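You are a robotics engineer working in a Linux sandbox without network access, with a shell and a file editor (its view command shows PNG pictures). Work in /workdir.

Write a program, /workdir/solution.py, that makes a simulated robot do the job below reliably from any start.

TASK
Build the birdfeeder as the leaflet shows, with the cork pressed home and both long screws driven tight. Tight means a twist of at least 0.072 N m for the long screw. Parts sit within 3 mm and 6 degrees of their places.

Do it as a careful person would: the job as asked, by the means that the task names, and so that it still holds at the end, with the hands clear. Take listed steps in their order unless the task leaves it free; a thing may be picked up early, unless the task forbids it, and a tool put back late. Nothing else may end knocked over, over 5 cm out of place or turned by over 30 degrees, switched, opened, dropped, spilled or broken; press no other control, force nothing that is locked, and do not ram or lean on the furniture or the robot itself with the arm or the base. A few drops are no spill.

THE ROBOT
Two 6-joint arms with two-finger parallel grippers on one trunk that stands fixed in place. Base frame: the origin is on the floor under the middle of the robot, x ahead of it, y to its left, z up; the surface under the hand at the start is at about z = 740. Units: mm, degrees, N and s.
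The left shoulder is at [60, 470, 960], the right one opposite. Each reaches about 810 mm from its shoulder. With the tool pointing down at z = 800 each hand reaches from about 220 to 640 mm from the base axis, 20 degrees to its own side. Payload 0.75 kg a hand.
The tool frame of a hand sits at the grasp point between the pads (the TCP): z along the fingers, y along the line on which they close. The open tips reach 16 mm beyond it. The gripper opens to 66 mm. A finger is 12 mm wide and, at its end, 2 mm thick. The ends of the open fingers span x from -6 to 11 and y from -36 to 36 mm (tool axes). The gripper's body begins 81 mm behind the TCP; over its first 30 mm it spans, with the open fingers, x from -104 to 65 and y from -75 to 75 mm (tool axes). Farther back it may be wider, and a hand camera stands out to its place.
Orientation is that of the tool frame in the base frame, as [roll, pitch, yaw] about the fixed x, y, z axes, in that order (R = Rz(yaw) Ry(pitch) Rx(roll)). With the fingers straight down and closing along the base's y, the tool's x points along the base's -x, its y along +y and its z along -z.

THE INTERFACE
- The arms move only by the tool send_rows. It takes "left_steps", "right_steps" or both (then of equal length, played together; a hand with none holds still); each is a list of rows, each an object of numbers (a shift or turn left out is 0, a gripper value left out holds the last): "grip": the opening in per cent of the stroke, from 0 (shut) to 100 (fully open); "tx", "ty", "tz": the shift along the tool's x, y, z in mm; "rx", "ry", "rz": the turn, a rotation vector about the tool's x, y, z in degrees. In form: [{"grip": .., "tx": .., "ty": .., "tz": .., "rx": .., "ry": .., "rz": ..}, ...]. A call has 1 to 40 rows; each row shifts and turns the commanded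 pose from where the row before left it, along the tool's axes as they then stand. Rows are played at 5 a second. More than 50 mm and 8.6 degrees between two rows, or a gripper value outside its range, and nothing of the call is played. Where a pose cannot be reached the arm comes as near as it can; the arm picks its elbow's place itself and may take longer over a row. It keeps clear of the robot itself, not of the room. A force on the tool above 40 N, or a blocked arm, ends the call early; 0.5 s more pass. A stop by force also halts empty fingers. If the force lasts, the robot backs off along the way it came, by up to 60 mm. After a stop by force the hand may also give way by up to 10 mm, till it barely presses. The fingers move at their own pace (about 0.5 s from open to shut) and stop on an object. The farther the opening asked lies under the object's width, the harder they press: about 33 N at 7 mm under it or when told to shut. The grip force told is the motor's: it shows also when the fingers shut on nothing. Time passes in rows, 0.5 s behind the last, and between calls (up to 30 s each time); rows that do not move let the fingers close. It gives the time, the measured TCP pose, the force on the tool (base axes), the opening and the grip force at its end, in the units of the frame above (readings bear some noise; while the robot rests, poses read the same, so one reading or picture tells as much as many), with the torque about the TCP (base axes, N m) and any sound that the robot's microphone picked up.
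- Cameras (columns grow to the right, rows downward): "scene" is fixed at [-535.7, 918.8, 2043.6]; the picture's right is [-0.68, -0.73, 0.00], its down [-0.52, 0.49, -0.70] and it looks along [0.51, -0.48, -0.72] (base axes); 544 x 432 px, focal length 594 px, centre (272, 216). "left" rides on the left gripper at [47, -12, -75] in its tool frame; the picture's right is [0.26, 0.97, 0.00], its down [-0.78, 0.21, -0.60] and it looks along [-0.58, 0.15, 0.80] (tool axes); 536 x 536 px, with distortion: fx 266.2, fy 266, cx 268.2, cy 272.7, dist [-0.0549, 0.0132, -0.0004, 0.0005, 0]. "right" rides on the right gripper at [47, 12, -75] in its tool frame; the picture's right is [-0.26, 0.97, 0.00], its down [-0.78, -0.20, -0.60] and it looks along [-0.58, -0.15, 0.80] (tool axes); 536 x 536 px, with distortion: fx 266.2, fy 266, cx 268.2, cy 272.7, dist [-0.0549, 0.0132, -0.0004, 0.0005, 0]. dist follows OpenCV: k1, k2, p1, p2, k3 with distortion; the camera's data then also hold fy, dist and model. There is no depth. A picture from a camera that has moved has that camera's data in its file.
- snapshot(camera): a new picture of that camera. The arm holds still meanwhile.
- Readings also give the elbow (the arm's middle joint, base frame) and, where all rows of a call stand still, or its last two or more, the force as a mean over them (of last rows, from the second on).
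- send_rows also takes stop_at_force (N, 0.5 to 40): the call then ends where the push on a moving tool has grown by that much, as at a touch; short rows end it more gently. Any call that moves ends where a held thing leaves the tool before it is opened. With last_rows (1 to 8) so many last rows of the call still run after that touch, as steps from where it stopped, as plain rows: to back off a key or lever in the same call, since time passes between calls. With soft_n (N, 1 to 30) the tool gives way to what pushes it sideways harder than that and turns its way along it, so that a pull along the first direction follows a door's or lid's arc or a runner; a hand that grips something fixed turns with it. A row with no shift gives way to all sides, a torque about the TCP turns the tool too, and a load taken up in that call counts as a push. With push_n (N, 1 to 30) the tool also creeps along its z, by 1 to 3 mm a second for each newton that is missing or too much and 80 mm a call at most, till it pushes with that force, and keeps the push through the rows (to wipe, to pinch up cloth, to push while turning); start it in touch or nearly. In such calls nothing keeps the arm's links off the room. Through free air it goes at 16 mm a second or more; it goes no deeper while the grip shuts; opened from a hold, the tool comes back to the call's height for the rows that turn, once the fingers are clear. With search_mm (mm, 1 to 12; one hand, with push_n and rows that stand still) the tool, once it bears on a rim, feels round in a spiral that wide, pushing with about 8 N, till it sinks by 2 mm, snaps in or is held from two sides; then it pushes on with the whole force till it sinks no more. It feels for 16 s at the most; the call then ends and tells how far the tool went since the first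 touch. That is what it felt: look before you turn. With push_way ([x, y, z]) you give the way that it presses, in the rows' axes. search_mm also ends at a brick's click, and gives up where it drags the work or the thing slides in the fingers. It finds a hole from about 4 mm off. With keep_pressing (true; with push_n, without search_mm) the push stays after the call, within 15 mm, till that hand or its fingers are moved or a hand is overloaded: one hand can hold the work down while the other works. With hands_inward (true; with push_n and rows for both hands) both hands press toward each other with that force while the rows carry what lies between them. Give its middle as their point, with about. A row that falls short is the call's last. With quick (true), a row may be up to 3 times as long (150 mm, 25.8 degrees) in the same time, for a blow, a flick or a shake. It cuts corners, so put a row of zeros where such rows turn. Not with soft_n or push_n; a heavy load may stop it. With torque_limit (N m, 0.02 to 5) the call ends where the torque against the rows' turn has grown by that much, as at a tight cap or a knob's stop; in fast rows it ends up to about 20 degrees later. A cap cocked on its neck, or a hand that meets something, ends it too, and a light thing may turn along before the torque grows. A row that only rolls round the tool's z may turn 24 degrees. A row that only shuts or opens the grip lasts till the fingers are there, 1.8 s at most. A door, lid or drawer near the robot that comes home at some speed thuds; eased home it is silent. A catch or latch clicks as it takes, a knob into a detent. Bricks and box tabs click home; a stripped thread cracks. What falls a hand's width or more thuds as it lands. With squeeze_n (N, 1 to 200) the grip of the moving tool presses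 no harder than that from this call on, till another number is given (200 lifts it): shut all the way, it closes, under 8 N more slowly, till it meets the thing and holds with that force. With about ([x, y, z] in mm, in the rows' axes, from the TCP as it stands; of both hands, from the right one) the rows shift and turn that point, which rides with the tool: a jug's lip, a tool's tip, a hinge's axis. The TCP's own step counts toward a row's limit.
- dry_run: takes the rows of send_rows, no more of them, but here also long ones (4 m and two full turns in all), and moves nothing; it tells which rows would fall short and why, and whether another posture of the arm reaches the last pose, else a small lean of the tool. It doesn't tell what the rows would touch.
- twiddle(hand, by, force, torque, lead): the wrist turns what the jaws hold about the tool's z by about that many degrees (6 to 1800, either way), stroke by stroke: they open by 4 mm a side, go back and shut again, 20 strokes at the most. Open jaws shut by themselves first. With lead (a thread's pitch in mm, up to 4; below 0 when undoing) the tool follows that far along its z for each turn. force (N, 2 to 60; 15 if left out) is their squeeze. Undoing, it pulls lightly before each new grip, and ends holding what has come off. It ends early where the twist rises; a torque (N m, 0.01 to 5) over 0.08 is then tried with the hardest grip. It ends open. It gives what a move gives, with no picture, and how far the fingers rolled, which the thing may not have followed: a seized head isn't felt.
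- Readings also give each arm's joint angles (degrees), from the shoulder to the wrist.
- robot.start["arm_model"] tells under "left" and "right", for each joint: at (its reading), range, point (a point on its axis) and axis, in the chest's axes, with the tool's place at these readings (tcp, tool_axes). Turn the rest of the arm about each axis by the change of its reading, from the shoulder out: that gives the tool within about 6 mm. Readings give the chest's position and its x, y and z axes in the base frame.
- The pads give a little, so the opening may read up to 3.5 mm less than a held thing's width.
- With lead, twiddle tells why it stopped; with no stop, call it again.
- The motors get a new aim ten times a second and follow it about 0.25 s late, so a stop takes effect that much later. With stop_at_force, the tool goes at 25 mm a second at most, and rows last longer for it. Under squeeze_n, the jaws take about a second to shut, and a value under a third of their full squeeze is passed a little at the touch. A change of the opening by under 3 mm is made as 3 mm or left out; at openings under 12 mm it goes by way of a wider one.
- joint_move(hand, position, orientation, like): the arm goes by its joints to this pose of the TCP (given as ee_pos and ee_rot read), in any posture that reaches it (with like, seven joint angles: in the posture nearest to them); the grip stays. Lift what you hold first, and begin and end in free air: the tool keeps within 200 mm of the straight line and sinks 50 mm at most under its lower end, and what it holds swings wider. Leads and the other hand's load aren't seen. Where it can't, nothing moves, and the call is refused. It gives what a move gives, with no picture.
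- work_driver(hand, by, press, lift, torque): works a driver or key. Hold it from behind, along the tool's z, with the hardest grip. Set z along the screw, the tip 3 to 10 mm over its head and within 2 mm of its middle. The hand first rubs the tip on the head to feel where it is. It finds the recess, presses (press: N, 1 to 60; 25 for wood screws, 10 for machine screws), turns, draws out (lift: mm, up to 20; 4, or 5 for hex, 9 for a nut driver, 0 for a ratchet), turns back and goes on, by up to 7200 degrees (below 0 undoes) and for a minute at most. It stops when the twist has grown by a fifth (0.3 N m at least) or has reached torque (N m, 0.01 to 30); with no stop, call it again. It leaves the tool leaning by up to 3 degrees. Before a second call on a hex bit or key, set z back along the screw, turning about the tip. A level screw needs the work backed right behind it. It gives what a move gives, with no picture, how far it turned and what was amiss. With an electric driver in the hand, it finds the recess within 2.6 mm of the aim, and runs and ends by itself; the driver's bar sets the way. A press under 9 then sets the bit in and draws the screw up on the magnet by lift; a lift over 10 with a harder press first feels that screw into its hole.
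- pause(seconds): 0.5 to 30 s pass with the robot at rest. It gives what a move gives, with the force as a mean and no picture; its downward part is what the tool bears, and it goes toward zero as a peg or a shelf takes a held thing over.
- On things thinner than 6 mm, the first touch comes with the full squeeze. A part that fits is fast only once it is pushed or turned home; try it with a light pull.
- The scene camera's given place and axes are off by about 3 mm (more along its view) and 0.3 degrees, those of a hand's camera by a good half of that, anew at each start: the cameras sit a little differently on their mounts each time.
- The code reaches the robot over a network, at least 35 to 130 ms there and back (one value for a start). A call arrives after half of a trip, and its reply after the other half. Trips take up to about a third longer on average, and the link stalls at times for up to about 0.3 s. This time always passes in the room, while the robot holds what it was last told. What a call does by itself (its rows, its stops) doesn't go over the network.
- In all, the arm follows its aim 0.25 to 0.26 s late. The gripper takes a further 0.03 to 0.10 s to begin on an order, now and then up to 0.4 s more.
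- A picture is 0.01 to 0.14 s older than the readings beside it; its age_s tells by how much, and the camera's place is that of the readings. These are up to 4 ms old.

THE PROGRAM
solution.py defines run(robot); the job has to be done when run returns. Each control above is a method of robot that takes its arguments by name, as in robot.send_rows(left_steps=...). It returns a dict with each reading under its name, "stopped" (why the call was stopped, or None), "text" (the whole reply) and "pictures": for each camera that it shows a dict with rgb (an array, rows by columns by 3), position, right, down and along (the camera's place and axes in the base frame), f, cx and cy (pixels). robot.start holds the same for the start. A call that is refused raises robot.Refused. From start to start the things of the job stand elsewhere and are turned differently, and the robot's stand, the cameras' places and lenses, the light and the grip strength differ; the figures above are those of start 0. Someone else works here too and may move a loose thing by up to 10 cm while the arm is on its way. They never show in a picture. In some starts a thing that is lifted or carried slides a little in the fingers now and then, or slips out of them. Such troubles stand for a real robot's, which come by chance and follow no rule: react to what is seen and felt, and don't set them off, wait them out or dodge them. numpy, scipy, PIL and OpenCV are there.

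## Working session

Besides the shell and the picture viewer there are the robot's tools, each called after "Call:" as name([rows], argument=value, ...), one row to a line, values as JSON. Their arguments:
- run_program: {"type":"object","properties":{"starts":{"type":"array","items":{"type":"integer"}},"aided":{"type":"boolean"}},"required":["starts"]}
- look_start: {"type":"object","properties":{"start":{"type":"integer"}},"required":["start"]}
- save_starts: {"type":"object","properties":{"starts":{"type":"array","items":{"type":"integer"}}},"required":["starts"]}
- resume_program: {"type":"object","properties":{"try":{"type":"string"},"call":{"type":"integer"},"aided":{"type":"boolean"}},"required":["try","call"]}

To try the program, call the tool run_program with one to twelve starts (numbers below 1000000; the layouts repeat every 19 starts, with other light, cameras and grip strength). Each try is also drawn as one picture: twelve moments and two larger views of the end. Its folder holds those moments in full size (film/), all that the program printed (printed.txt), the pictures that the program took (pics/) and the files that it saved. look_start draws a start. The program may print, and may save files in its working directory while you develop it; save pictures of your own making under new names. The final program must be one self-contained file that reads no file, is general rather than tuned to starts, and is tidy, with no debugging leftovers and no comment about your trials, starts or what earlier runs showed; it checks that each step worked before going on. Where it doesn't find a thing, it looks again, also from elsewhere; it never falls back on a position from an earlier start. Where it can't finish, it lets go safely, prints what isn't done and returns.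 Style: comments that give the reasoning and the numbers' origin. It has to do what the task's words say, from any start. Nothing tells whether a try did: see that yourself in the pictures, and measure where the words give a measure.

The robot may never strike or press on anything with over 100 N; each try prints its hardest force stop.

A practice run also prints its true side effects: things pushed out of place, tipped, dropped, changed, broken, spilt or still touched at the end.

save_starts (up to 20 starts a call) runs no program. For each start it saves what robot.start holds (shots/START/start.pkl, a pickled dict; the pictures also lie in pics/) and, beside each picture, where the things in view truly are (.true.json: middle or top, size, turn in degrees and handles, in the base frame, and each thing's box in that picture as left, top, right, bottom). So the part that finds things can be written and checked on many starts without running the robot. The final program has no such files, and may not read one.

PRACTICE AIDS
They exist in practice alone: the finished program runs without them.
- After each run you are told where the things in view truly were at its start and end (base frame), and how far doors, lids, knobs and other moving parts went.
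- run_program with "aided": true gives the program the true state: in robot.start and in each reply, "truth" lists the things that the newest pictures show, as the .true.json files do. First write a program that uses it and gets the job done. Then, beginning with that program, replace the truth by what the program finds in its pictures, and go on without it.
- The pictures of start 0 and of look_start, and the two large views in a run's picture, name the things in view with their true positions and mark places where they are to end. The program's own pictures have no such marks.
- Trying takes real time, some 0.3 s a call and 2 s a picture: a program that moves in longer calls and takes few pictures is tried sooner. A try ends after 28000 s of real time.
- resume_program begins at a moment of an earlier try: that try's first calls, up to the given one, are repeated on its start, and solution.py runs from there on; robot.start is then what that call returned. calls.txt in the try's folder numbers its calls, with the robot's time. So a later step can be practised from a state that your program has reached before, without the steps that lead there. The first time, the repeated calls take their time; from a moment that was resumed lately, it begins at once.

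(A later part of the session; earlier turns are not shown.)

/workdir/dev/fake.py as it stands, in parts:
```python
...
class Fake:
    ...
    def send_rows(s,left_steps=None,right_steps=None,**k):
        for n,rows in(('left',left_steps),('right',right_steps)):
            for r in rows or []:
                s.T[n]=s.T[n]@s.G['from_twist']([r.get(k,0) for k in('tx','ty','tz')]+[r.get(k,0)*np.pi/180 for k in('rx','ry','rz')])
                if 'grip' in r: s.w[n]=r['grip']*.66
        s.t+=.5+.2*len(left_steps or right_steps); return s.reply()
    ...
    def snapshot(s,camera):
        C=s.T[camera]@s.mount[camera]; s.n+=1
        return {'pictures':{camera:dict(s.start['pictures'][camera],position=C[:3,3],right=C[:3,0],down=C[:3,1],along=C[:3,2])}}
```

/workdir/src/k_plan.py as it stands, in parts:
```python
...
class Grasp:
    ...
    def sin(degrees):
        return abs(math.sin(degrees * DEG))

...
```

Call:
run_program(starts=[100,101,102,103,104,105])

```text
start 100: the program ran to its end; ended at 1653 s after 764 calls; force stops 0; side effects: none; picture: runs/037_start100/film.png
truly, at the start (base frame, mm): feeder base middle [443.0, 48.0, 754.0], turned -79.0 degrees; seed wedge middle [255.0, 87.0, 756.0], turned -109.0 degrees; feeder gable middle [473.0, 521.0, 790.0], turned -72.0 degrees; clear pane middle [460.0, 315.0, 782.0], turned -90.0 degrees; feeder perch middle [244.0, 327.0, 746.0], turned -78.0 degrees; feeder gable middle [309.0, 494.0, 790.0], turned -82.0 degrees; clear pane middle [520.0, 315.0, 782.0], turned -90.0 degrees; feeder perch middle [349.0, 340.0, 756.0], turned -90.0 degrees; green feeder roof middle [305.0, -219.0, 761.0], turned -92.0 degrees; feeder hanger middle [428.0, -191.0, 771.0], turned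 -85.0 degrees; filler cork middle [403.0, 250.0, 752.0], turned -101.0 degrees; long screw middle [530.0, -110.0, 812.0], turned -90.0 degrees; long screw middle [530.0, -160.0, 812.0], turned -90.0 degrees; electric cross screwdriver middle [529.0, -283.0, 899.0], turned -90.0 degrees; cross screwdriver middle [530.0, -366.0, 841.0], turned -90.0 degrees; leaflet middle [717.0, 218.0, 873.0], turned -98.0 degrees
truly, at the end (base frame, mm): feeder base middle [336.0, -164.0, 754.0], turned -90.0 degrees; feeder gable middle [337.0, -88.0, 806.0], turned -90.0 degrees; feeder perch middle [242.0, -162.0, 756.0], turned -90.0 degrees; feeder gable middle [336.0, -238.0, 806.0], turned 90.0 degrees; feeder perch middle [431.0, -163.0, 756.0], turned -90.0 degrees; green feeder roof middle [337.0, -163.0, 853.0], turned -91.0 degrees; feeder hanger middle [337.0, -163.0, 905.0], turned -91.0 degrees; filler cork middle [337.0, -163.0, 874.0], turned -101.0 degrees; long screw middle [336.0, -239.0, 815.0], turned -124.0 degrees; cross screwdriver middle [530.0, -366.0, 841.0], turned -90.0 degrees; electric cross screwdriver middle [528.0, -282.0, 899.0], turned -91.0 degrees
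truly, parts that move: way bar (green end pushed in: it drives in; red: o slides from -5 (shut) to 5 (open) mm: 5 at the start, 5 to 5 on the way, 5 at the end; electric cross screwdriver shaft turns from 0 (shut) to 360 (open) degrees: 0 at the start, -38864.8 to 0 on the way, -38864.8 at the end
Stopped: gave up on driving a screw. Not done: driving the screws.

start 101: the program ran to its end; ended at 1230 s after 544 calls; force stops 0; side effects: none; picture: runs/037_start101/film.png
truly, at the start (base frame, mm): feeder base middle [438.0, -23.0, 754.0], turned -90.0 degrees; seed wedge middle [247.0, 4.0, 756.0], turned -106.0 degrees; feeder gable middle [499.0, 350.0, 790.0], turned -83.0 degrees; clear pane middle [460.0, 215.0, 782.0], turned -90.0 degrees; feeder perch middle [394.0, 224.0, 746.0], turned -95.0 degrees; feeder gable middle [273.0, 407.0, 790.0], turned -118.0 degrees; clear pane middle [520.0, 215.0, 782.0], turned -90.0 degrees; feeder perch middle [349.0, 240.0, 756.0], turned -90.0 degrees; green feeder roof middle [333.0, -361.0, 761.0], turned -113.0 degrees; feeder hanger middle [708.0, -209.0, 771.0], turned 23.0 degrees; filler cork middle [390.0, -194.0, 752.0], turned 177.0 degrees; long screw middle [530.0, -210.0, 812.0], turned -90.0 degrees; long screw middle [530.0, -260.0, 812.0], turned -90.0 degrees; electric cross screwdriver middle [529.0, -383.0, 899.0], turned -90.0 degrees; way bar (green end pushed in: it drives in; red: o middle [524.0, -383.0, 848.0], slid to 5.0 (shut -5.0, open 5.0); cross screwdriver middle [530.0, -466.0, 841.0], turned -90.0 degrees
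truly, at the end (base frame, mm): feeder base middle [338.0, -165.0, 754.0], turned -92.0 degrees; seed wedge middle [338.0, -165.0, 772.0], turned -92.0 degrees; feeder gable middle [342.0, -90.0, 806.0], turned -92.0 degrees; feeder perch middle [244.0, -161.0, 756.0], turned -92.0 degrees; feeder gable middle [335.0, -240.0, 806.0], turned 87.0 degrees; clear pane middle [303.0, -163.0, 812.0], turned -93.0 degrees; feeder perch middle [432.0, -169.0, 756.0], turned -92.0 degrees; green feeder roof middle [339.0, -165.0, 853.0], turned -93.0 degrees; feeder hanger middle [339.0, -165.0, 905.0], turned 87.0 degrees; filler cork middle [339.0, -165.0, 874.0], turned 176.0 degrees; long screw middle [341.0, -91.0, 815.0], turned -133.0 degrees; long screw middle [335.0, -240.0, 815.0], turned -86.0 degrees; electric cross screwdriver middle [528.0, -385.0, 899.0], turned -90.0 degrees; cross screwdriver middle [530.0, -466.0, 841.0], turned -90.0 degrees; way bar (green end pushed in: it drives in; red: o middle [524.0, -384.0, 848.0], slid to 5.0 (shut -5.0, open 5.0); electric cross screwdriver shaft middle [530.0, -383.0, 795.0], turned to -4699.3 degrees (shut 0.0, open 360.0)
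truly, parts that move: way bar (green end pushed in: it drives in; red: o slides from -5 (shut) to 5 (open) mm: 5 at the start, 5 to 5 on the way, 5 at the end; electric cross screwdriver shaft turns from 0 (shut) to 360 (open) degrees: 0 at the start, -4699.3 to 0 on the way, -4699.3 at the end
The birdfeeder is built.

start 102: the program ran to its end; ended at 1266 s after 500 calls; force stops 0; side effects: none; picture: runs/037_start102/film.png
truly, at the start (base frame, mm): feeder base middle [487.0, 21.0, 754.0], turned -146.0 degrees; seed wedge middle [263.0, 14.0, 756.0], turned -86.0 degrees; feeder gable middle [554.0, 413.0, 790.0], turned -104.0 degrees; clear pane middle [460.0, 265.0, 782.0], turned -90.0 degrees; feeder perch middle [258.0, 306.0, 746.0], turned -93.0 degrees; feeder gable middle [449.0, 487.0, 790.0], turned -106.0 degrees; clear pane middle [520.0, 265.0, 782.0], turned -90.0 degrees; feeder perch middle [414.0, 294.0, 746.0], turned -87.0 degrees; green feeder roof middle [340.0, -299.0, 761.0], turned -89.0 degrees; feeder hanger middle [463.0, -308.0, 771.0], turned -93.0 degrees; filler cork middle [631.0, -182.0, 752.0], turned -16.0 degrees; long screw middle [530.0, -160.0, 812.0], turned -90.0 degrees; long screw middle [530.0, -210.0, 812.0], turned -90.0 degrees; cross screwdriver middle [530.0, -416.0, 841.0], turned -90.0 degrees; leaflet middle [756.0, 214.0, 873.0], turned -92.0 degrees
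truly, at the end (base frame, mm): feeder base middle [343.0, -157.0, 754.0], turned -92.0 degrees; seed wedge middle [343.0, -157.0, 772.0], turned -92.0 degrees; feeder gable middle [345.0, -82.0, 806.0], turned -92.0 degrees; feeder perch middle [249.0, -154.0, 756.0], turned -92.0 degrees; feeder gable middle [341.0, -232.0, 806.0], turned 88.0 degrees; clear pane middle [307.0, -156.0, 812.0], turned -92.0 degrees; feeder perch middle [437.0, -159.0, 756.0], turned 88.0 degrees; green feeder roof middle [343.0, -157.0, 853.0], turned -92.0 degrees; feeder hanger middle [343.0, -157.0, 905.0], turned 88.0 degrees; filler cork middle [343.0, -157.0, 874.0], turned 12.0 degrees; long screw middle [345.0, -82.0, 815.0], turned -132.0 degrees; long screw middle [341.0, -232.0, 815.0], turned -134.0 degrees; electric cross screwdriver middle [528.0, -332.0, 899.0], turned -90.0 degrees; cross screwdriver middle [530.0, -416.0, 841.0], turned -90.0 degrees; way bar (green end pushed in: it drives in; red: o middle [524.0, -333.0, 848.0], slid to 5.0 (shut -5.0, open 5.0); electric cross screwdriver shaft middle [530.0, -333.0, 795.0], turned to -4707.9 degrees (shut 0.0, open 360.0)
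truly, parts that move: electric cross screwdriver shaft turns from 0 (shut) to 360 (open) degrees: 0 at the start, -4707.9 to 0 on the way, -4707.9 at the end; way bar (green end pushed in: it drives in; red: o slides from -5 (shut) to 5 (open) mm: 5 at the start, 5 to 5 on the way, 5 at the end
The birdfeeder is built.

start 103: the program ran to its end; ended at 1442 s after 606 calls; force stops 0; side effects: none; picture: runs/037_start103/film.png
truly, at the start (base frame, mm): feeder base middle [548.0, 91.0, 754.0], turned -87.0 degrees; seed wedge middle [275.0, 27.0, 756.0], turned -173.0 degrees; feeder gable middle [616.0, 467.0, 790.0], turned -72.0 degrees; clear pane middle [460.0, 315.0, 782.0], turned -90.0 degrees; feeder perch middle [271.0, 221.0, 746.0], turned -68.0 degrees; feeder gable middle [387.0, 509.0, 790.0], turned -127.0 degrees; clear pane middle [520.0, 315.0, 782.0], turned -90.0 degrees; feeder perch middle [383.0, 309.0, 746.0], turned -100.0 degrees; green feeder roof middle [345.0, -216.0, 761.0], turned -86.0 degrees; feeder hanger middle [528.0, -61.0, 771.0], turned 6.0 degrees; filler cork middle [384.0, -5.0, 752.0], turned -96.0 degrees; long screw middle [530.0, -110.0, 812.0], turned -90.0 degrees; long screw middle [530.0, -160.0, 812.0], turned -90.0 degrees; electric cross screwdriver middle [529.0, -282.0, 899.0], turned -90.0 degrees; way bar (green end pushed in: it drives in; red: o middle [524.0, -282.0, 848.0], slid to 5.0 (shut -5.0, open 5.0); cross screwdriver middle [530.0, -366.0, 841.0], turned -90.0 degrees
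truly, at the end (base frame, mm): feeder base middle [364.0, -158.0, 754.0], turned -99.0 degrees; seed wedge middle [364.0, -157.0, 772.0], turned -99.0 degrees; feeder gable middle [375.0, -83.0, 806.0], turned -99.0 degrees; feeder perch middle [458.0, -171.0, 756.0], turned -99.0 degrees; feeder gable middle [353.0, -232.0, 806.0], turned 81.0 degrees; clear pane middle [329.0, -152.0, 812.0], turned -99.0 degrees; feeder perch middle [271.0, -143.0, 756.0], turned -99.0 degrees; green feeder roof middle [364.0, -157.0, 853.0], turned -99.0 degrees; feeder hanger middle [364.0, -157.0, 905.0], turned 82.0 degrees; filler cork middle [364.0, -157.0, 874.0], turned -105.0 degrees; long screw middle [353.0, -232.0, 815.0], turned 131.0 degrees; long screw middle [376.0, -84.0, 815.0], turned -165.0 degrees; cross screwdriver middle [530.0, -366.0, 841.0], turned -90.0 degrees; electric cross screwdriver middle [529.0, -284.0, 899.0], turned -90.0 degrees; way bar (green end pushed in: it drives in; red: o middle [524.0, -283.0, 848.0], slid to 5.0 (shut -5.0, open 5.0); electric cross screwdriver shaft middle [530.0, -283.0, 795.0], turned to -4762.4 degrees (shut 0.0, open 360.0)
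truly, parts that move: way bar (green end pushed in: it drives in; red: o slides from -5 (shut) to 5 (open) mm: 5 at the start, 5 to 5 on the way, 5 at the end; electric cross screwdriver shaft turns from 0 (shut) to 360 (open) degrees: 0 at the start, -4762.4 to 0 on the way, -4762.4 at the end
The birdfeeder is built.

start 104: the program ran to its end; ended at 1353 s after 561 calls; force stops 0; side effects: none; picture: runs/037_start104/film.png
truly, at the start (base frame, mm): feeder base middle [366.0, -57.0, 754.0], turned -94.0 degrees; seed wedge middle [198.0, 43.0, 756.0], turned -91.0 degrees; feeder gable middle [414.0, 361.0, 790.0], turned -69.0 degrees; clear pane middle [410.0, 215.0, 782.0], turned -90.0 degrees; feeder perch middle [188.0, 228.0, 746.0], turned -92.0 degrees; feeder gable middle [259.0, 395.0, 790.0], turned -65.0 degrees; clear pane middle [470.0, 215.0, 782.0], turned -90.0 degrees; feeder perch middle [323.0, 230.0, 746.0], turned -92.0 degrees; green feeder roof middle [251.0, -312.0, 761.0], turned -89.0 degrees; feeder hanger middle [408.0, -365.0, 771.0], turned -74.0 degrees; filler cork middle [418.0, -236.0, 752.0], turned -179.0 degrees; long screw middle [480.0, -210.0, 812.0], turned -90.0 degrees; long screw middle [480.0, -260.0, 812.0], turned -90.0 degrees; electric cross screwdriver middle [479.0, -382.0, 899.0], turned -90.0 degrees; way bar (green end pushed in: it drives in; red: o middle [474.0, -382.0, 848.0], slid to 5.0 (shut -5.0, open 5.0); cross screwdriver middle [480.0, -466.0, 841.0], turned -90.0 degrees
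truly, at the end (base frame, mm): feeder base middle [347.0, -159.0, 754.0], turned -92.0 degrees; feeder gable middle [350.0, -84.0, 806.0], turned -92.0 degrees; feeder perch middle [252.0, -156.0, 756.0], turned -92.0 degrees; feeder gable middle [344.0, -234.0, 806.0], turned 88.0 degrees; feeder perch middle [441.0, -161.0, 756.0], turned 88.0 degrees; green feeder roof middle [347.0, -159.0, 853.0], turned -92.0 degrees; feeder hanger middle [347.0, -159.0, 905.0], turned 88.0 degrees; filler cork middle [347.0, -159.0, 874.0], turned 179.0 degrees; long screw middle [349.0, -84.0, 815.0], turned -130.0 degrees; long screw middle [345.0, -234.0, 815.0], turned -40.0 degrees; electric cross screwdriver middle [477.0, -382.0, 899.0], turned -91.0 degrees; cross screwdriver middle [480.0, -466.0, 841.0], turned -90.0 degrees; way bar (green end pushed in: it drives in; red: o middle [473.0, -382.0, 848.0], slid to 5.0 (shut -5.0, open 5.0); electric cross screwdriver shaft middle [480.0, -383.0, 795.0], turned to -4799.3 degrees (shut 0.0, open 360.0)
truly, parts that move: way bar (green end pushed in: it drives in; red: o slides from -5 (shut) to 5 (open) mm: 5 at the start, 5 to 5 on the way, 5 at the end; electric cross screwdriver shaft turns from 0 (shut) to 360 (open) degrees: 0 at the start, -4799.3 to 0 on the way, -4799.3 at the end
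the perch: the fingers do not get to the perch
The birdfeeder is built.

start 105: the program ran to its end; ended at 1258 s after 538 calls; force stops 0; side effects: none; picture: runs/037_start105/film.png
truly, at the start (base frame, mm): feeder base middle [477.0, 77.0, 754.0], turned 103.0 degrees; seed wedge middle [285.0, 160.0, 756.0], turned -95.0 degrees; feeder gable middle [541.0, 487.0, 790.0], turned -107.0 degrees; clear pane middle [460.0, 315.0, 782.0], turned -90.0 degrees; feeder perch middle [254.0, 378.0, 746.0], turned -105.0 degrees; feeder gable middle [423.0, 447.0, 790.0], turned -86.0 degrees; clear pane middle [520.0, 315.0, 782.0], turned -90.0 degrees; feeder perch middle [349.0, 340.0, 756.0], turned -90.0 degrees; green feeder roof middle [300.0, -227.0, 761.0], turned -96.0 degrees; feeder hanger middle [461.0, -195.0, 771.0], turned -98.0 degrees; filler cork middle [288.0, -9.0, 752.0], turned -72.0 degrees; long screw middle [530.0, -110.0, 812.0], turned -90.0 degrees; long screw middle [530.0, -160.0, 812.0], turned -90.0 degrees; cross screwdriver middle [530.0, -366.0, 841.0], turned -90.0 degrees
truly, at the end (base frame, mm): feeder base middle [338.0, -155.0, 754.0], turned 89.0 degrees; seed wedge middle [337.0, -155.0, 772.0], turned -91.0 degrees; feeder gable middle [340.0, -80.0, 806.0], turned -91.0 degrees; feeder perch middle [244.0, -153.0, 756.0], turned -91.0 degrees; feeder gable middle [337.0, -230.0, 806.0], turned 89.0 degrees; clear pane middle [302.0, -154.0, 812.0], turned -91.0 degrees; feeder perch middle [432.0, -156.0, 756.0], turned -91.0 degrees; green feeder roof middle [338.0, -156.0, 853.0], turned -91.0 degrees; feeder hanger middle [338.0, -155.0, 905.0], turned -91.0 degrees; filler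 cork middle [338.0, -156.0, 874.0], turned -76.0 degrees; long screw middle [337.0, -230.0, 815.0], turned 127.0 degrees; long screw middle [339.0, -80.0, 815.0], turned -126.0 degrees; cross screwdriver middle [530.0, -366.0, 841.0], turned -90.0 degrees; electric cross screwdriver middle [527.0, -282.0, 899.0], turned -90.0 degrees; way bar (green end pushed in: it drives in; red: o middle [524.0, -283.0, 848.0], slid to 5.0 (shut -5.0, open 5.0); electric cross screwdriver shaft middle [530.0, -283.0, 795.0], turned to -4735.9 degrees (shut 0.0, open 360.0)
truly, parts that move: way bar (green end pushed in: it drives in; red: o slides from -5 (shut) to 5 (open) mm: 5 at the start, 5 to 5 on the way, 5 at the end; electric cross screwdriver shaft turns from 0 (shut) to 360 (open) degrees: 0 at the start, -4735.9 to 0 on the way, -4735.9 at the end
The birdfeeder is built.
```

View /workdir/runs/037_start100/film.png

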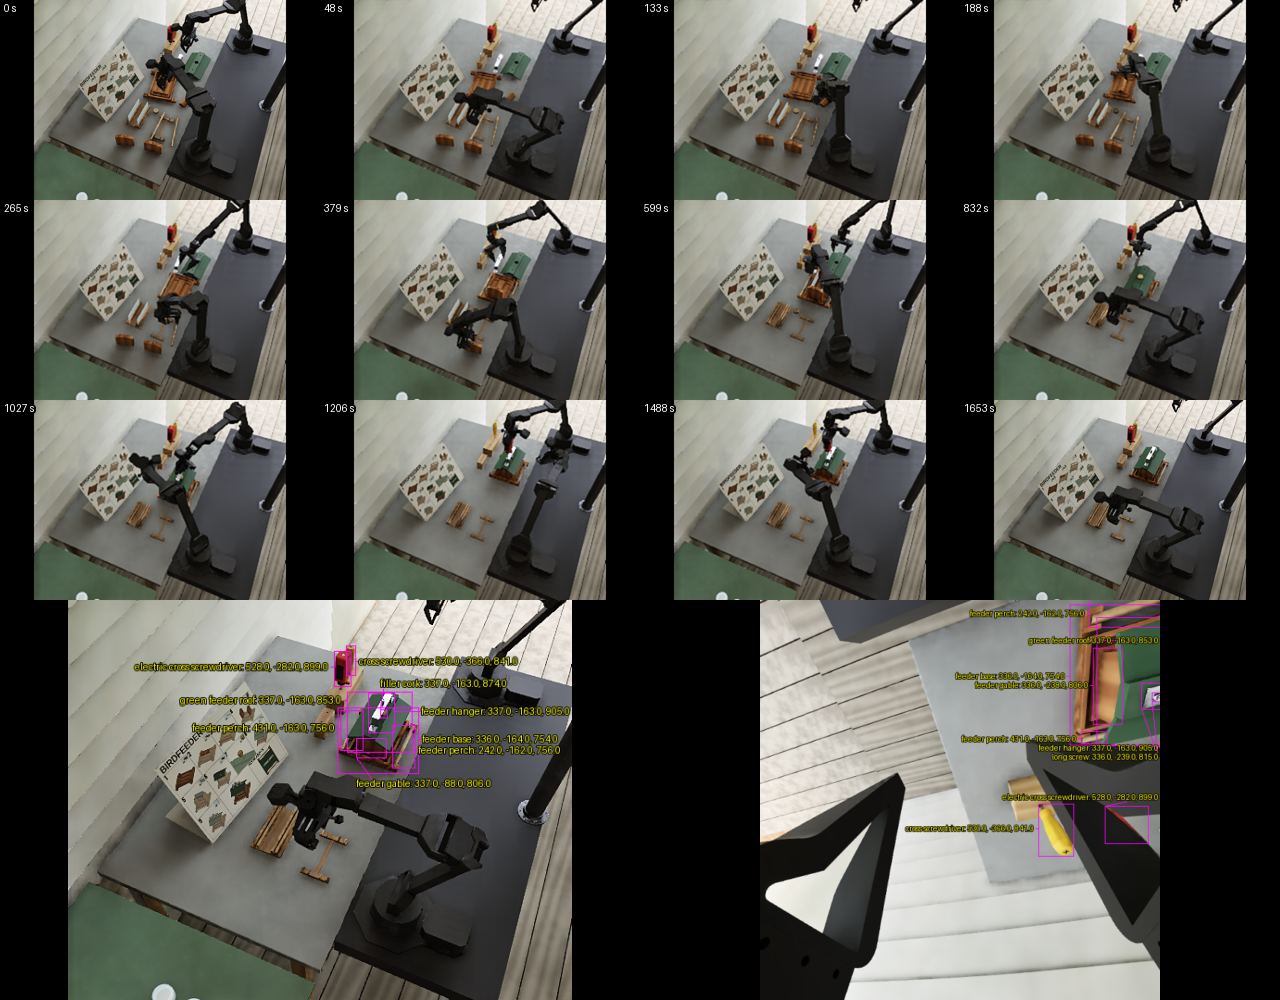

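```bash
cd /workdir; cp solution.py bak/solution_037.py; ls runs/037_start100 runs/037_start100/film; ls runs/037_start100/pics | wc -l; tail -5 runs/037_start100/calls.txt; cat runs/037_start100/printed.txt
```

```text
runs/037_start100:
calls.txt
film
film.png
pics
printed.txt
solution.py

runs/037_start100/film:
00_0s.png
01_48s.png
02_133s.png
03_188s.png
04_265s.png
05_379s.png
06_599s.png
07_832s.png
08_1027s.png
09_1206s.png
10_1488s.png
11_1653s.png
520
760 1634.5 s send_rows
761 1639.8 s send_rows
762 1640.8 s send_rows
763 1649.4 s send_rows
764 1652.5 s send_rows
Stopped: gave up on driving a screw. Not done: driving the screws.
```

```bash
cd /workdir && ls runs/037_start100/pics | tail -150 | grep png | tr '\n' ' '; sed -n 480,600p runs/037_start100/calls.txt | tr '\n' ';'; cat tmp/tile.py tmp/crop.py
```

```text
569_left.png 578_right.png 579_left.png 581_right.png 582_left.png 592_left.png 603_right.png 604_left.png 606_right.png 607_left.png 616_left.png 619_right.png 620_left.png 622_right.png 623_left.png 632_left.png 635_right.png 636_left.png 639_right.png 640_left.png 648_left.png 651_right.png 652_left.png 654_right.png 655_left.png 662_left.png 665_right.png 666_left.png 669_right.png 670_left.png 677_left.png 680_right.png 681_left.png 683_right.png 684_left.png 692_left.png 695_right.png 696_left.png 699_right.png 700_left.png 707_left.png 710_right.png 711_left.png 713_right.png 714_left.png 721_left.png 724_right.png 725_left.png 727_right.png 728_left.png 735_left.png 739_right.png 740_left.png 744_right.png 745_left.png 752_left.png 755_right.png 756_left.png 760_right.png 761_left.png 768_left.png 771_right.png 772_left.png 774_right.png 775_left.png 785_left.png 788_right.png 789_left.png 791_right.png 792_left.png 801_left.png 805_right.png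 806_left.png 808_right.png 809_left.png 480 1096.1 s send_rows;481 1096.2 s snapshot;482 1101.8 s send_rows;483 1101.9 s snapshot;484 1106.6 s send_rows;485 1106.7 s snapshot;486 1115.8 s send_rows;487 1118.3 s send_rows;488 1118.4 s snapshot;489 1119.4 s joint_move;490 1123.2 s send_rows;491 1123.2 s snapshot;492 1129.8 s send_rows;493 1131.3 s send_rows;494 1136.8 s send_rows;495 1136.9 s snapshot;496 1141.2 s send_rows;497 1141.3 s snapshot;498 1141.4 s snapshot;499 1145.5 s send_rows;500 1147.2 s send_rows;501 1147.5 s snapshot;502 1147.6 s snapshot;503 1150.3 s send_rows;504 1152.7 s send_rows;505 1155.2 s send_rows;506 1157.8 s send_rows;507 1160.4 s send_rows;508 1161.5 s send_rows;509 1161.6 s snapshot;510 1162.6 s joint_move;511 1164.4 s send_rows;512 1172.9 s send_rows;513 1173.0 s snapshot;514 1173.1 s snapshot;515 1177.5 s send_rows;516 1177.5 s snapshot;517 1177.6 s snapshot;518 1180.5 s send_rows;519 1182.9 s send_rows;520 1185.5 s send_rows;521 1188.0 s send_rows;522 1190.6 s send_rows;523 1191.8 s send_rows;524 1192.8 s joint_move;525 1197.8 s send_rows;526 1197.9 s snapshot;527 1198.0 s snapshot;528 1203.0 s send_rows;529 1203.1 s snapshot;530 1203.1 s snapshot;531 1206.2 s send_rows;532 1208.8 s send_rows;533 1211.4 s send_rows;534 1214.0 s send_rows;535 1216.5 s send_rows;536 1217.7 s send_rows;537 1218.5 s joint_move;538 1221.7 s send_rows;539 1221.8 s snapshot;540 1232.6 s send_rows;541 1241.2 s send_rows;542 1249.7 s send_rows;543 1258.3 s send_rows;544 1261.9 s send_rows;545 1262.7 s joint_move;546 1264.7 s send_rows;547 1265.6 s joint_move;548 1273.7 s send_rows;549 1273.8 s snapshot;550 1273.9 s snapshot;551 1278.9 s send_rows;552 1279.0 s snapshot;553 1279.0 s snapshot;554 1282.0 s send_rows;555 1283.8 s send_rows;556 1285.7 s send_rows;557 1288.1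 s send_rows;558 1290.7 s send_rows;559 1293.2 s send_rows;560 1295.8 s send_rows;561 1297.0 s send_rows;562 1297.2 s snapshot;563 1298.3 s joint_move;564 1300.1 s send_rows;565 1300.2 s snapshot;566 1300.3 s snapshot;567 1305.5 s send_rows;568 1305.6 s snapshot;569 1305.7 s snapshot;570 1308.3 s send_rows;571 1310.3 s send_rows;572 1312.3 s send_rows;573 1314.6 s send_rows;574 1317.2 s send_rows;575 1319.8 s send_rows;576 1322.3 s send_rows;577 1323.5 s send_rows;578 1323.8 s snapshot;579 1324.8 s joint_move;580 1326.6 s send_rows;581 1326.8 s snapshot;582 1326.9 s snapshot;583 1331.7 s send_rows;584 1333.5 s send_rows;585 1333.6 s snapshot;586 1333.6 s snapshot;587 1336.4 s send_rows;588 1339.0 s send_rows;589 1341.6 s send_rows;590 1344.1 s send_rows;591 1346.7 s send_rows;592 1347.9 s send_rows;593 1348.1 s snapshot;594 1349.2 s joint_move;595 1351.0 s send_rows;596 1351.1 s snapshot;597 1351.2 s snapshot;598 1356.1 s send_rows;599 1356.2 s snapshot;600 1356.2 s snapshot;import cv2,sys,numpy as np,os
# usage: tile.py out cols scale rot files...
out,cols,scale,rot=sys.argv[1],int(sys.argv[2]),float(sys.argv[3]),int(sys.argv[4])
ims=[]
for f in sys.argv[5:]:
    im=cv2.imread(f)
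    if rot: im=im[::-1,::-1].copy()
    im=cv2.resize(im,None,fx=scale,fy=scale,interpolation=cv2.INTER_CUBIC if scale>=1 else cv2.INTER_AREA)
    cv2.putText(im,os.path.basename(f)[:-4],(3,14),0,0.5,(0,255,255),1)
    ims.append(im)
H=max(i.shape[0] for i in ims);W=max(i.shape[1] for i in ims)
ims=[cv2.copyMakeBorder(i,0,H-i.shape[0],0,W-i.shape[1],0) for i in ims]
while len(ims)%cols: ims.append(ims[0]*0)
cv2.imwrite(out,np.vstack([np.hstack(ims[i:i+cols]) for i in range(0,len(ims),cols)]))
import cv2,sys,numpy as np
# crop.py out scale  file x0 y0 x1 y1 [file x0 ...]   (picture shown unrotated, ticks in px)
out=sys.argv[1];s=int(sys.argv[2]);a=sys.argv[3:];ims=[]
for i in range(0,len(a),5):
    im=cv2.imread(a[i]);x0,y0,x1,y1=map(int,a[i+1:i+5])
    c=cv2.resize(im[y0:y1,x0:x1],None,fx=s,fy=s,interpolation=cv2.INTER_CUBIC)
    for x in range((x0+19)//20*20,x1,20):
        X=int((x-x0+.5)*s);cv2.line(c,(X,0),(X,6),(255,255,0));cv2.putText(c,str(x),(X-12,18),0,.4,(255,255,0))
        for y in range((y0+19)//20*20,y1,20): cv2.circle(c,(X,int((y-y0+.5)*s)),1,(255,255,0),-1)
    for y in range((y0+19)//20*20,y1,20):
        Y=int((y-y0+.5)*s);cv2.putText(c,str(y),(2,Y+4),0,.4,(255,255,0))
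    ims.append(c)
W=max(i.shape[1] for i in ims)
cv2.imwrite(out,np.vstack([cv2.copyMakeBorder(i,0,4,0,W-i.shape[1],0) for i in ims]))
```

```bash
cd /workdir/runs/037_start100/pics && python /workdir/tmp/tile.py /workdir/tmp/t.png 3 0.9 1 768_left.png 771_right.png 772_left.png 774_right.png 775_left.png 785_left.png
```

```text
(no output)
```

View /workdir/tmp/t.png

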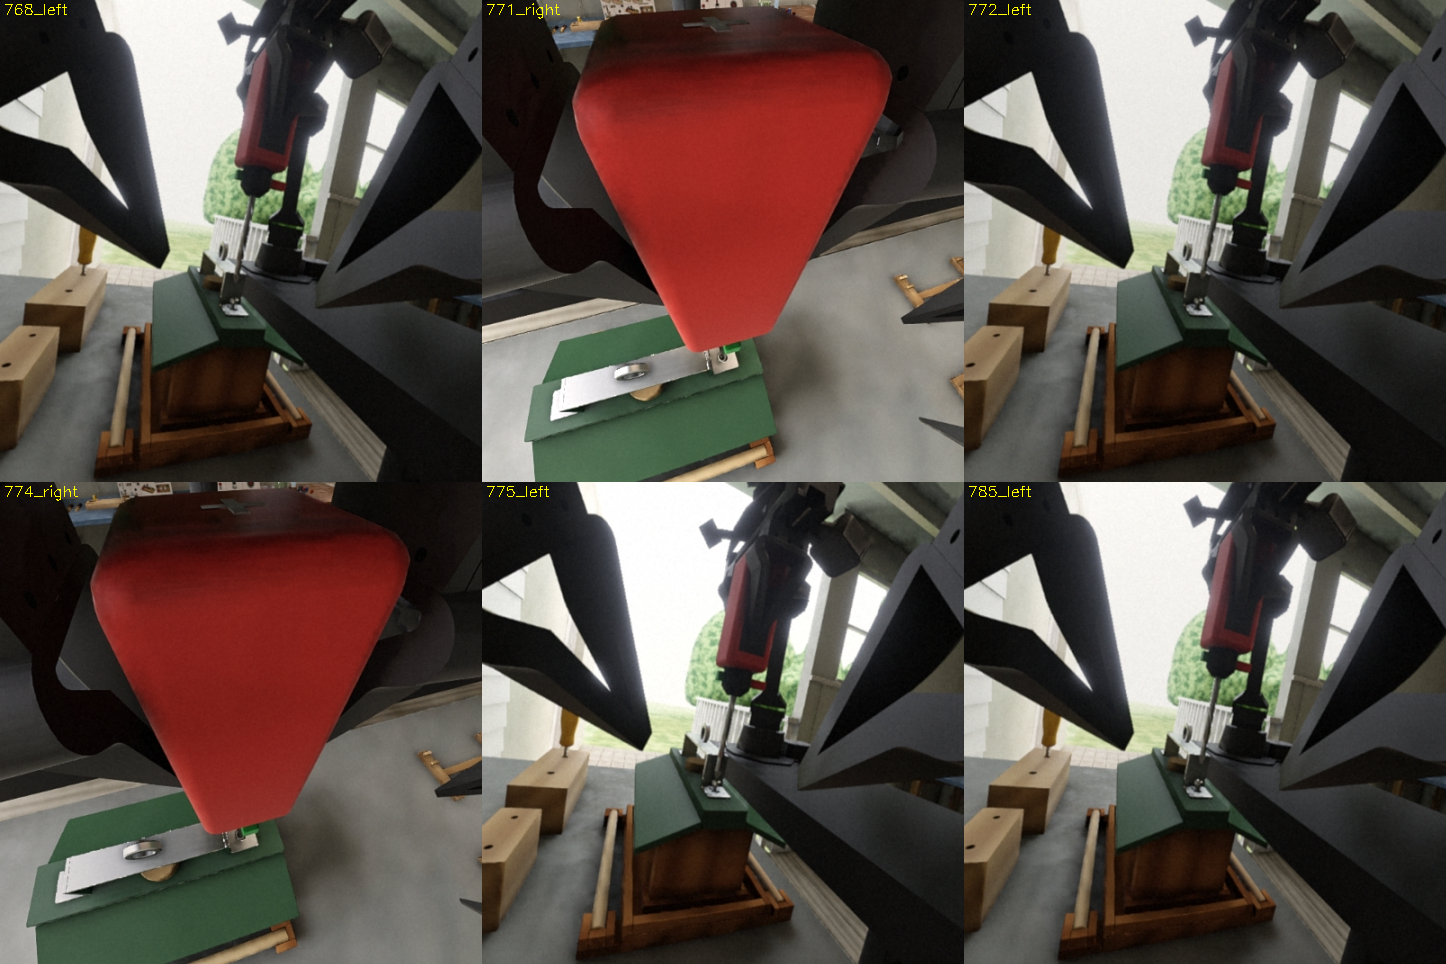

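```bash
cd /workdir && cat dev/sz.py dev/tr.py dev/wrap.py; cat dev/x_drive.py | head -60; grep -l work_driver runs/*/calls.txt; sed -n 715,764p runs/037_start100/calls.txt | tr '\n' ';'
```

```text
"python dev/sz.py 029 : per screw attempt: z bias of the estimate, holes apart at first, dips"
import sys, glob, re, numpy as np
sys.path.insert(0,'/workdir/dev')
import wrap as W
def nums(s): return np.array([float(x) for x in re.findall(r'-?\d+\.?\d*',s)])
for run in sorted(glob.glob('/workdir/runs/'+sys.argv[1]+'*')):
    N=open(run+'/notes.txt').read().split('\n'); L=W.load(run); first=int(N[0].split()[0]) if L[0][2]['t']>0 else 0
    on=False; out=[]
    for l in N:
        m=re.match(r'\s*(\d+)\s+(\d+) (.*)',l)
        if not m: continue
        n,s=int(m[1]),m[3]
        if '=====' in s:
            on='= the screw' in s
            if on: out.append(dict(dz=[],ap=[],dips=[],g=[],end=''))
        if not on: continue
        o=out[-1]
        if s.startswith('  off'):
            z=nums(s.split('sd')[0])[2]; T=[t for t in L[n-first][2].get('truth',[])+L[n-first-1][2].get('truth',[]) if t['name']=='long screw' and t['centre'][2]>880]
            if T: o['dz'].append(z-(T[0]['centre'][2]-822))
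        if 'holes' in s: v=nums(s); o['ap'].append(np.hypot(*(v[:2]-v[2:])))
        if s.startswith('  go 114') : o['dips'].append(nums(s)[3])
        if s.startswith('  go 94') : o['g'].append(nums(s)[3])
        if 'TROUBLE' in s: o['end']=s[18:50]
    for o in out:
        if o['dz']: print(run[-7:],'dz',np.round(o['dz'][:6],1),'ap',np.round(o['ap'][:1]+o['ap'][-1:],1),'dips',np.round(o['dips']).astype(int),'g',np.round(o['g']).astype(int),o['end'])
"python dev/tr.py RUN first last names [all]: notes merged with the truth (centre in the base's true frame or, with @, the room's)"
import sys, glob, pickle, numpy as np, re
sys.path.insert(0,'/workdir/dev')
import wrap as W
run=glob.glob('/workdir/runs/'+sys.argv[1]+'*')[0]; a,b=int(sys.argv[2]),int(sys.argv[3]); names=sys.argv[4].split(',')
L=W.load(run); N=open(run+'/notes.txt').read().split('\n')
first=int(N[0].split()[0]) if L[0][2]['t']>0 else 0
notes={}
for l in N:
    m=re.match(r'\s*(\d+)\s+(\d+) (.*)',l)
    if m and (len(sys.argv)>5 or not re.match(r'  see(?!.*MOVED)|  settle|watch',m[3])): notes.setdefault(int(m[1]),[]).append(re.sub(r' +',' ',m[3]))
base=None; prev=None
for n in range(max(first,0),min(b+1,len(L)+first)):
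    name,k,r=L[n-first]; tr=r.get('truth',[])
    for t in tr:
        if t['name']=='feeder base': base=t
    if n<a: continue
    out=[]
    for nm in names:
        for t in tr:
            if nm.strip('@') in t['name'] and 'yaw' in t and 'driver' not in t['name'].replace(nm.strip('@'),'') :
                c=np.array(t['centre']); yaw=t['yaw']
                if '@' not in nm:
                    y=np.radians((base['yaw']+180)%180-180 if base['yaw']>0 else base['yaw']); d=c-base['centre']
                    if np.hypot(*d[:2])>200: continue
                    c=[d[0]*np.cos(y)+d[1]*np.sin(y),-d[0]*np.sin(y)+d[1]*np.cos(y),c[2]-740]; yaw=(yaw-base['yaw']+90)%180-90
                out.append('%s(%.0f %.0f %.0f y%.0f t%s)'%(nm[:3],*c,yaw,t.get('tilt')))
    s=' '.join(out); show=s!=prev; prev=s
    if n in notes or show: print(n,name[:4],'; '.join(notes.get(n,[]))[:170],('|| '+s) if show else '')
"dev only: logs every call; pictures as png"
import pickle, time, cv2, numpy as np
def _pack(r):
    r=dict(r)
    if r.get('pictures'):
        r['pictures']={c:dict(p,rgb=cv2.imencode('.png',np.asarray(p['rgb']),[cv2.IMWRITE_PNG_COMPRESSION,1])[1].tobytes()) for c,p in r['pictures'].items()}
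    return r
def unpack(r):
    r=dict(r)
    if r.get('pictures'):
        r['pictures']={c:dict(p,rgb=cv2.imdecode(np.frombuffer(p['rgb'],np.uint8),1)) for c,p in r['pictures'].items()}
    return r
class Log:
    def __init__(s,robot):
        s.robot=robot; s.Refused=robot.Refused; s.start=robot.start; s.f=open('log.pk','wb'); s.n=0; s.last=robot.start; s.real=0; s.t0=time.time()
        pickle.dump(('start',{},_pack(robot.start)),s.f)
    def __getattr__(s,n):
        def f(**k):
            t=time.time(); s.n+=1
            try: r=getattr(s.robot,n)(**k)
            except s.Refused as e:
                pickle.dump((n,k,{'refused':str(e)}),s.f); s.f.flush(); raise
            s.real+=time.time()-t
            pickle.dump((n,k,_pack(r)),s.f); s.f.flush()
            if 'left_ee_pos' in r: s.last=r
            return r
        return f
def load(run):
    L=[]
    with open(run+'/log.pk','rb') as f:
        while True:
            try: L.append(pickle.load(f))
            except EOFError: return L
class Replay:
    class Refused(Exception): pass
    class End(BaseException): pass
    def __init__(s,run,until=None): s.L=load(run); s.start=unpack(s.L[0][2]); s.n=0; s.until=until or len(s.L)-1; s.last=s.start
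    def __getattr__(s,n):
        def f(**k):
            if s.n<s.until and s.L[s.n+1][0]!=n:
                if n=='joint_move': return unpack(s.last)
                if s.L[s.n+1][0]=='joint_move': s.n+=1
            if s.n>=s.until or s.L[s.n+1][0]!=n: raise s.End(f'{s.n} wanted {n}')
            s.n+=1; r=s.L[s.n][2]
            if 'refused' in r: raise s.Refused(r['refused'])
            if 'left_ee_pos' in r: s.last=r
            return unpack(r)
        return f
import json, numpy as np, sys
sys.path.insert(0,'/workdir/dev')
def show(r,tag=''):
    f=lambda k: np.round(r.get(k,[0]),2).tolist()
    tr=''
    for t in r.get('truth',[]):
        if 'shaft' in t['name']: tr+=' shaft %s now %s tilt %s'%(t.get('pivot'),t.get('now'),t.get('tilt'))
        elif 'long' in t['name'] and t['centre'][1]<-150: tr+=' screw %s yaw %s'%(t['centre'],t.get('yaw'))
    print(tag,'t',r['t'],f('right_ee_pos'),f('right_ee_rot'),'F',f('right_force'),'M',f('right_wrist_torque'),r.get('stopped'),r.get('heard'),r.get('turned'),tr)
def run(robot):
    c=json.load(open('/workdir/tmp/x.json'))
    show(robot.pause(seconds=0.5),'start')
    for name,k in c:
        r=getattr(robot,name)(**k)
        if name!='snapshot': show(r,name[:4])
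runs/022_start20/calls.txt
715 1544.2 s snapshot;716 1549.5 s send_rows;717 1549.6 s snapshot;718 1549.7 s snapshot;719 1552.5 s send_rows;720 1554.3 s send_rows;721 1556.3 s send_rows;722 1558.9 s send_rows;723 1561.4 s send_rows;724 1564.0 s send_rows;725 1566.6 s send_rows;726 1567.7 s send_rows;727 1568.0 s snapshot;728 1569.1 s joint_move;729 1570.8 s send_rows;730 1571.0 s snapshot;731 1571.0 s snapshot;732 1575.6 s send_rows;733 1575.7 s snapshot;734 1575.8 s snapshot;735 1578.7 s send_rows;736 1580.6 s send_rows;737 1582.6 s send_rows;738 1585.2 s send_rows;739 1587.8 s send_rows;740 1590.3 s send_rows;741 1592.9 s send_rows;742 1594.1 s send_rows;743 1594.3 s snapshot;744 1602.8 s send_rows;745 1603.7 s joint_move;746 1611.7 s send_rows;747 1611.8 s snapshot;748 1611.9 s snapshot;749 1616.0 s send_rows;750 1616.0 s snapshot;751 1616.1 s snapshot;752 1618.4 s send_rows;753 1620.2 s send_rows;754 1622.0 s send_rows;755 1625.0 s send_rows;756 1627.6 s send_rows;757 1630.2 s send_rows;758 1632.7 s send_rows;759 1633.5 s send_rows;760 1634.5 s send_rows;761 1639.8 s send_rows;762 1640.8 s send_rows;763 1649.4 s send_rows;764 1652.5 s send_rows;
```

```bash
cd /workdir && cat > solution.py <<'E'
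def run(robot):
    exec(open('/workdir/tmp/x.py').read(), {'robot': robot})
E
cp solution.py tmp/xstub.py
cat > tmp/xl.py <<'E'
import numpy as np, math
from scipy.spatial.transform import Rotation as Ro
def show(r,tag=''):
    f=lambda k: np.round(r.get(k,[0]),2).tolist()
    print(tag,'t',r['t'],f('right_ee_pos'),'F',f('right_force'),'M',f('right_wrist_torque'),r.get('stopped'),r.get('heard'))
    return r
def see(full=False):
    r=robot.snapshot(camera='left')
    for t in r['truth']:
        if full and any(k in t['name'] for k in('long','gable','base','roof','hanger','shaft')): print({k:v for k,v in t.items() if k not in('box','size')})
        elif 'long' in t['name'] and t['centre'][1]>-150: print('   screw',t['centre'],t.get('yaw'),t.get('tilt'))
R=Ro.from_euler('xyz',robot.start['right_ee_rot'],degrees=True).as_matrix()
def row(v): return dict(zip(('tx','ty','tz'),(R.T@np.array(v,float)).tolist()))
def circle(r,n,turns=1):
    P=[np.zeros(3)]+[r*min(1,(k+1)/2)*np.array([math.cos(2*math.pi*k/n),math.sin(2*math.pi*k/n),0]) for k in range(int(n*turns)+2)]+[np.zeros(3)]
    return [row(b-a) for a,b in zip(P,P[1:])]
def send(rows,tag='',**k): return show(robot.send_rows(right_steps=rows,**k),tag)
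E
cat > tmp/x.py <<'E'
exec(open('/workdir/tmp/xl.py').read())
show(robot.start); see(True)
for k in range(2): send([{}]*10,'push',push_n=8); see()
for k in range(3): send(circle(3,16),'stir',push_n=8); see()
for k in range(3): send(circle(5,16),'stir5',push_n=3); see()
see(True)
E
```

```text
(no output)
```

Call:
resume_program(try="037_start100", call=737, aided=true)

```text
start 100: the program ran to its end; ended at 1615 s after 18 calls; force stops 0; side effects: feeder tools power is still touched; picture: runs/038_start100/film.png
truly, at the start (base frame, mm): feeder base middle [443.0, 48.0, 754.0], turned -79.0 degrees; seed wedge middle [255.0, 87.0, 756.0], turned -109.0 degrees; feeder gable middle [473.0, 521.0, 790.0], turned -72.0 degrees; clear pane middle [460.0, 315.0, 782.0], turned -90.0 degrees; feeder perch middle [244.0, 327.0, 746.0], turned -78.0 degrees; feeder gable middle [309.0, 494.0, 790.0], turned -82.0 degrees; clear pane middle [520.0, 315.0, 782.0], turned -90.0 degrees; feeder perch middle [349.0, 340.0, 756.0], turned -90.0 degrees; green feeder roof middle [305.0, -219.0, 761.0], turned -92.0 degrees; feeder hanger middle [428.0, -191.0, 771.0], turned -85.0 degrees; filler cork middle [403.0, 250.0, 752.0], turned -101.0 degrees; long screw middle [530.0, -110.0, 812.0], turned -90.0 degrees; long screw middle [530.0, -160.0, 812.0], turned -90.0 degrees; electric cross screwdriver middle [529.0, -283.0, 899.0], turned -90.0 degrees; cross screwdriver middle [530.0, -366.0, 841.0], turned -90.0 degrees; leaflet middle [717.0, 218.0, 873.0], turned -98.0 degrees
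truly, at the end (base frame, mm): feeder base middle [326.0, -161.0, 754.0], turned -97.0 degrees; feeder gable middle [337.0, -87.0, 806.0], turned -97.0 degrees; feeder perch middle [233.0, -149.0, 756.0], turned -97.0 degrees; feeder perch middle [420.0, -173.0, 756.0], turned -97.0 degrees; green feeder roof middle [327.0, -161.0, 853.0], turned -98.0 degrees; feeder hanger middle [327.0, -161.0, 905.0], turned -98.0 degrees; filler cork middle [327.0, -161.0, 874.0], turned -108.0 degrees; long screw middle [336.0, -87.0, 815.0], turned -129.0 degrees; electric cross screwdriver middle [339.0, -90.0, 1031.0], turned -90.0 degrees; way bar (green end pushed in: it drives in; red: o middle [333.0, -89.0, 980.0], slid to 5.0 (shut -5.0, open 5.0); electric cross screwdriver shaft middle [337.0, -88.0, 927.0], turned to -40814.6 degrees (shut 0.0, open 360.0); cross screwdriver middle [530.0, -366.0, 841.0], turned -90.0 degrees; leaflet middle [717.0, 218.0, 873.0], turned -98.0 degrees
truly, parts that move: way bar (green end pushed in: it drives in; red: o slides from -5 (shut) to 5 (open) mm: 5 at the start, 5 to 5 on the way, 5 at the end; electric cross screwdriver shaft turns from 0 (shut) to 360 (open) degrees: -36125.4 at the start, -40814.6 to -36125.4 on the way, -40814.6 at the end
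, 'yaw': -91.0, 'tilt': 0, 'foot_top_z': [874.0, 936.0]}
{'name': 'long screw', 'centre': [337.0, -89.0, 822.0], 'yaw': 143.0, 'tilt': 2, 'foot_top_z': [756.0, 888.0]}
{'name': 'long screw', 'centre': [336.0, -239.0, 815.0], 'yaw': -124.0, 'tilt': 0, 'foot_top_z': [749.0, 881.0]}
{'name': 'electric cross screwdriver shaft', 'centre': [340.0, -89.0, 938.0], 'moves': 'turns', 'axis': [-0.01, 0.0, 1.0], 'pivot': [340.0, -89.0, 889.0], 'now': -36125.4, 'shut_open': [0.0, 360.0]}
push t 1585.4 [341.5, -94.8, 1034.7] F [0.3, 1.4, 8.5] M [-0.06, 0.18, 0.06] None None
   screw [338.0, -88.0, 820.0] 79.0 2
push t 1588.0 [341.1, -95.3, 1034.5] F [4.2, 7.9, 12.6] M [-0.16, 0.31, 0.06] None None
   screw [338.0, -87.0, 820.0] -140.0 2
stir t 1592.5 [341.9, -97.4, 1032.9] F [3.2, 4.3, 16.2] M [-0.41, 0.45, 0.04] None None
   screw [337.0, -89.0, 818.0] 15.0 0
stir t 1597.0 [341.8, -93.0, 1029.3] F [4.3, 7.4, 16.7] M [0.0, 0.11, 0.34] None click
   screw [337.0, -82.0, 815.0] -124.0 0
stir t 1601.4 [341.9, -93.4, 1029.2] F [4.2, 6.4, 17.6] M [-0.03, 0.22, 0.31] None None
   screw [337.0, -82.0, 815.0] -125.0 0
stir5 t 1605.8 [341.4, -95.2, 1029.3] F [3.8, 5.8, 15.6] M [-0.33, 0.47, 0.41] None click
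   screw [336.0, -86.0, 815.0] -127.0 0
stir5 t 1610.3 [342.0, -95.2, 1029.5] F [6.0, 7.0, 13.0] M [-0.28, 0.38, 0.57] None click
   screw [336.0, -87.0, 815.0] -128.0 0
stir5 t 1614.7 [342.2, -95.7, 1029.5] F [5.9, 7.1, 13.9] M [-0.2, 0.37, 0.67] None None
   screw [336.0, -87.0, 815.0] -128.0 0
{'name': 'feeder base', 'centre': [326.0, -161.0, 754.0], 'yaw': -97.0, 'tilt': 0, 'foot_top_z': [740.0, 768.0]}
{'name': 'feeder gable', 'centre': [337.0, -87.0, 806.0], 'yaw': -97.0, 'tilt': 0, 'foot_top_z': [756.0, 856.0]}
{'name': 'feeder gable', 'centre': [317.0, -235.0, 806.0], 'yaw': 83.0, 'tilt': 0, 'foot_top_z': [756.0, 856.0]}
{'name': 'green feeder roof', 'centre': [327.0, -161.0, 853.0], 'yaw': -98.0, 'tilt': 0, 'foot_top_z': [832.0, 874.0]}
{'name': 'feeder hanger', 'centre': [327.0, -161.0, 905.0], 'yaw': -98.0, 'tilt': 0, 'foot_top_z': [874.0, 936.0]}
{'name': 'long screw', 'centre': [336.0, -87.0, 815.0], 'yaw': -129.0, 'tilt': 0, 'foot_top_z': [749.0, 881.0]}
{'name': 'long screw', 'centre': [317.0, -236.0, 815.0], 'yaw': -131.0, 'tilt': 0, 'foot_top_z': [749.0, 881.0]}
{'name': 'electric cross screwdriver shaft', 'centre': [337.0, -88.0, 927.0], 'moves': 'turns', 'axis': [0.02, -0.02, 1.0], 'pivot': [336.0, -87.0, 878.0], 'now': -40814.6, 'shut_open': [0.0, 360.0]}
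```

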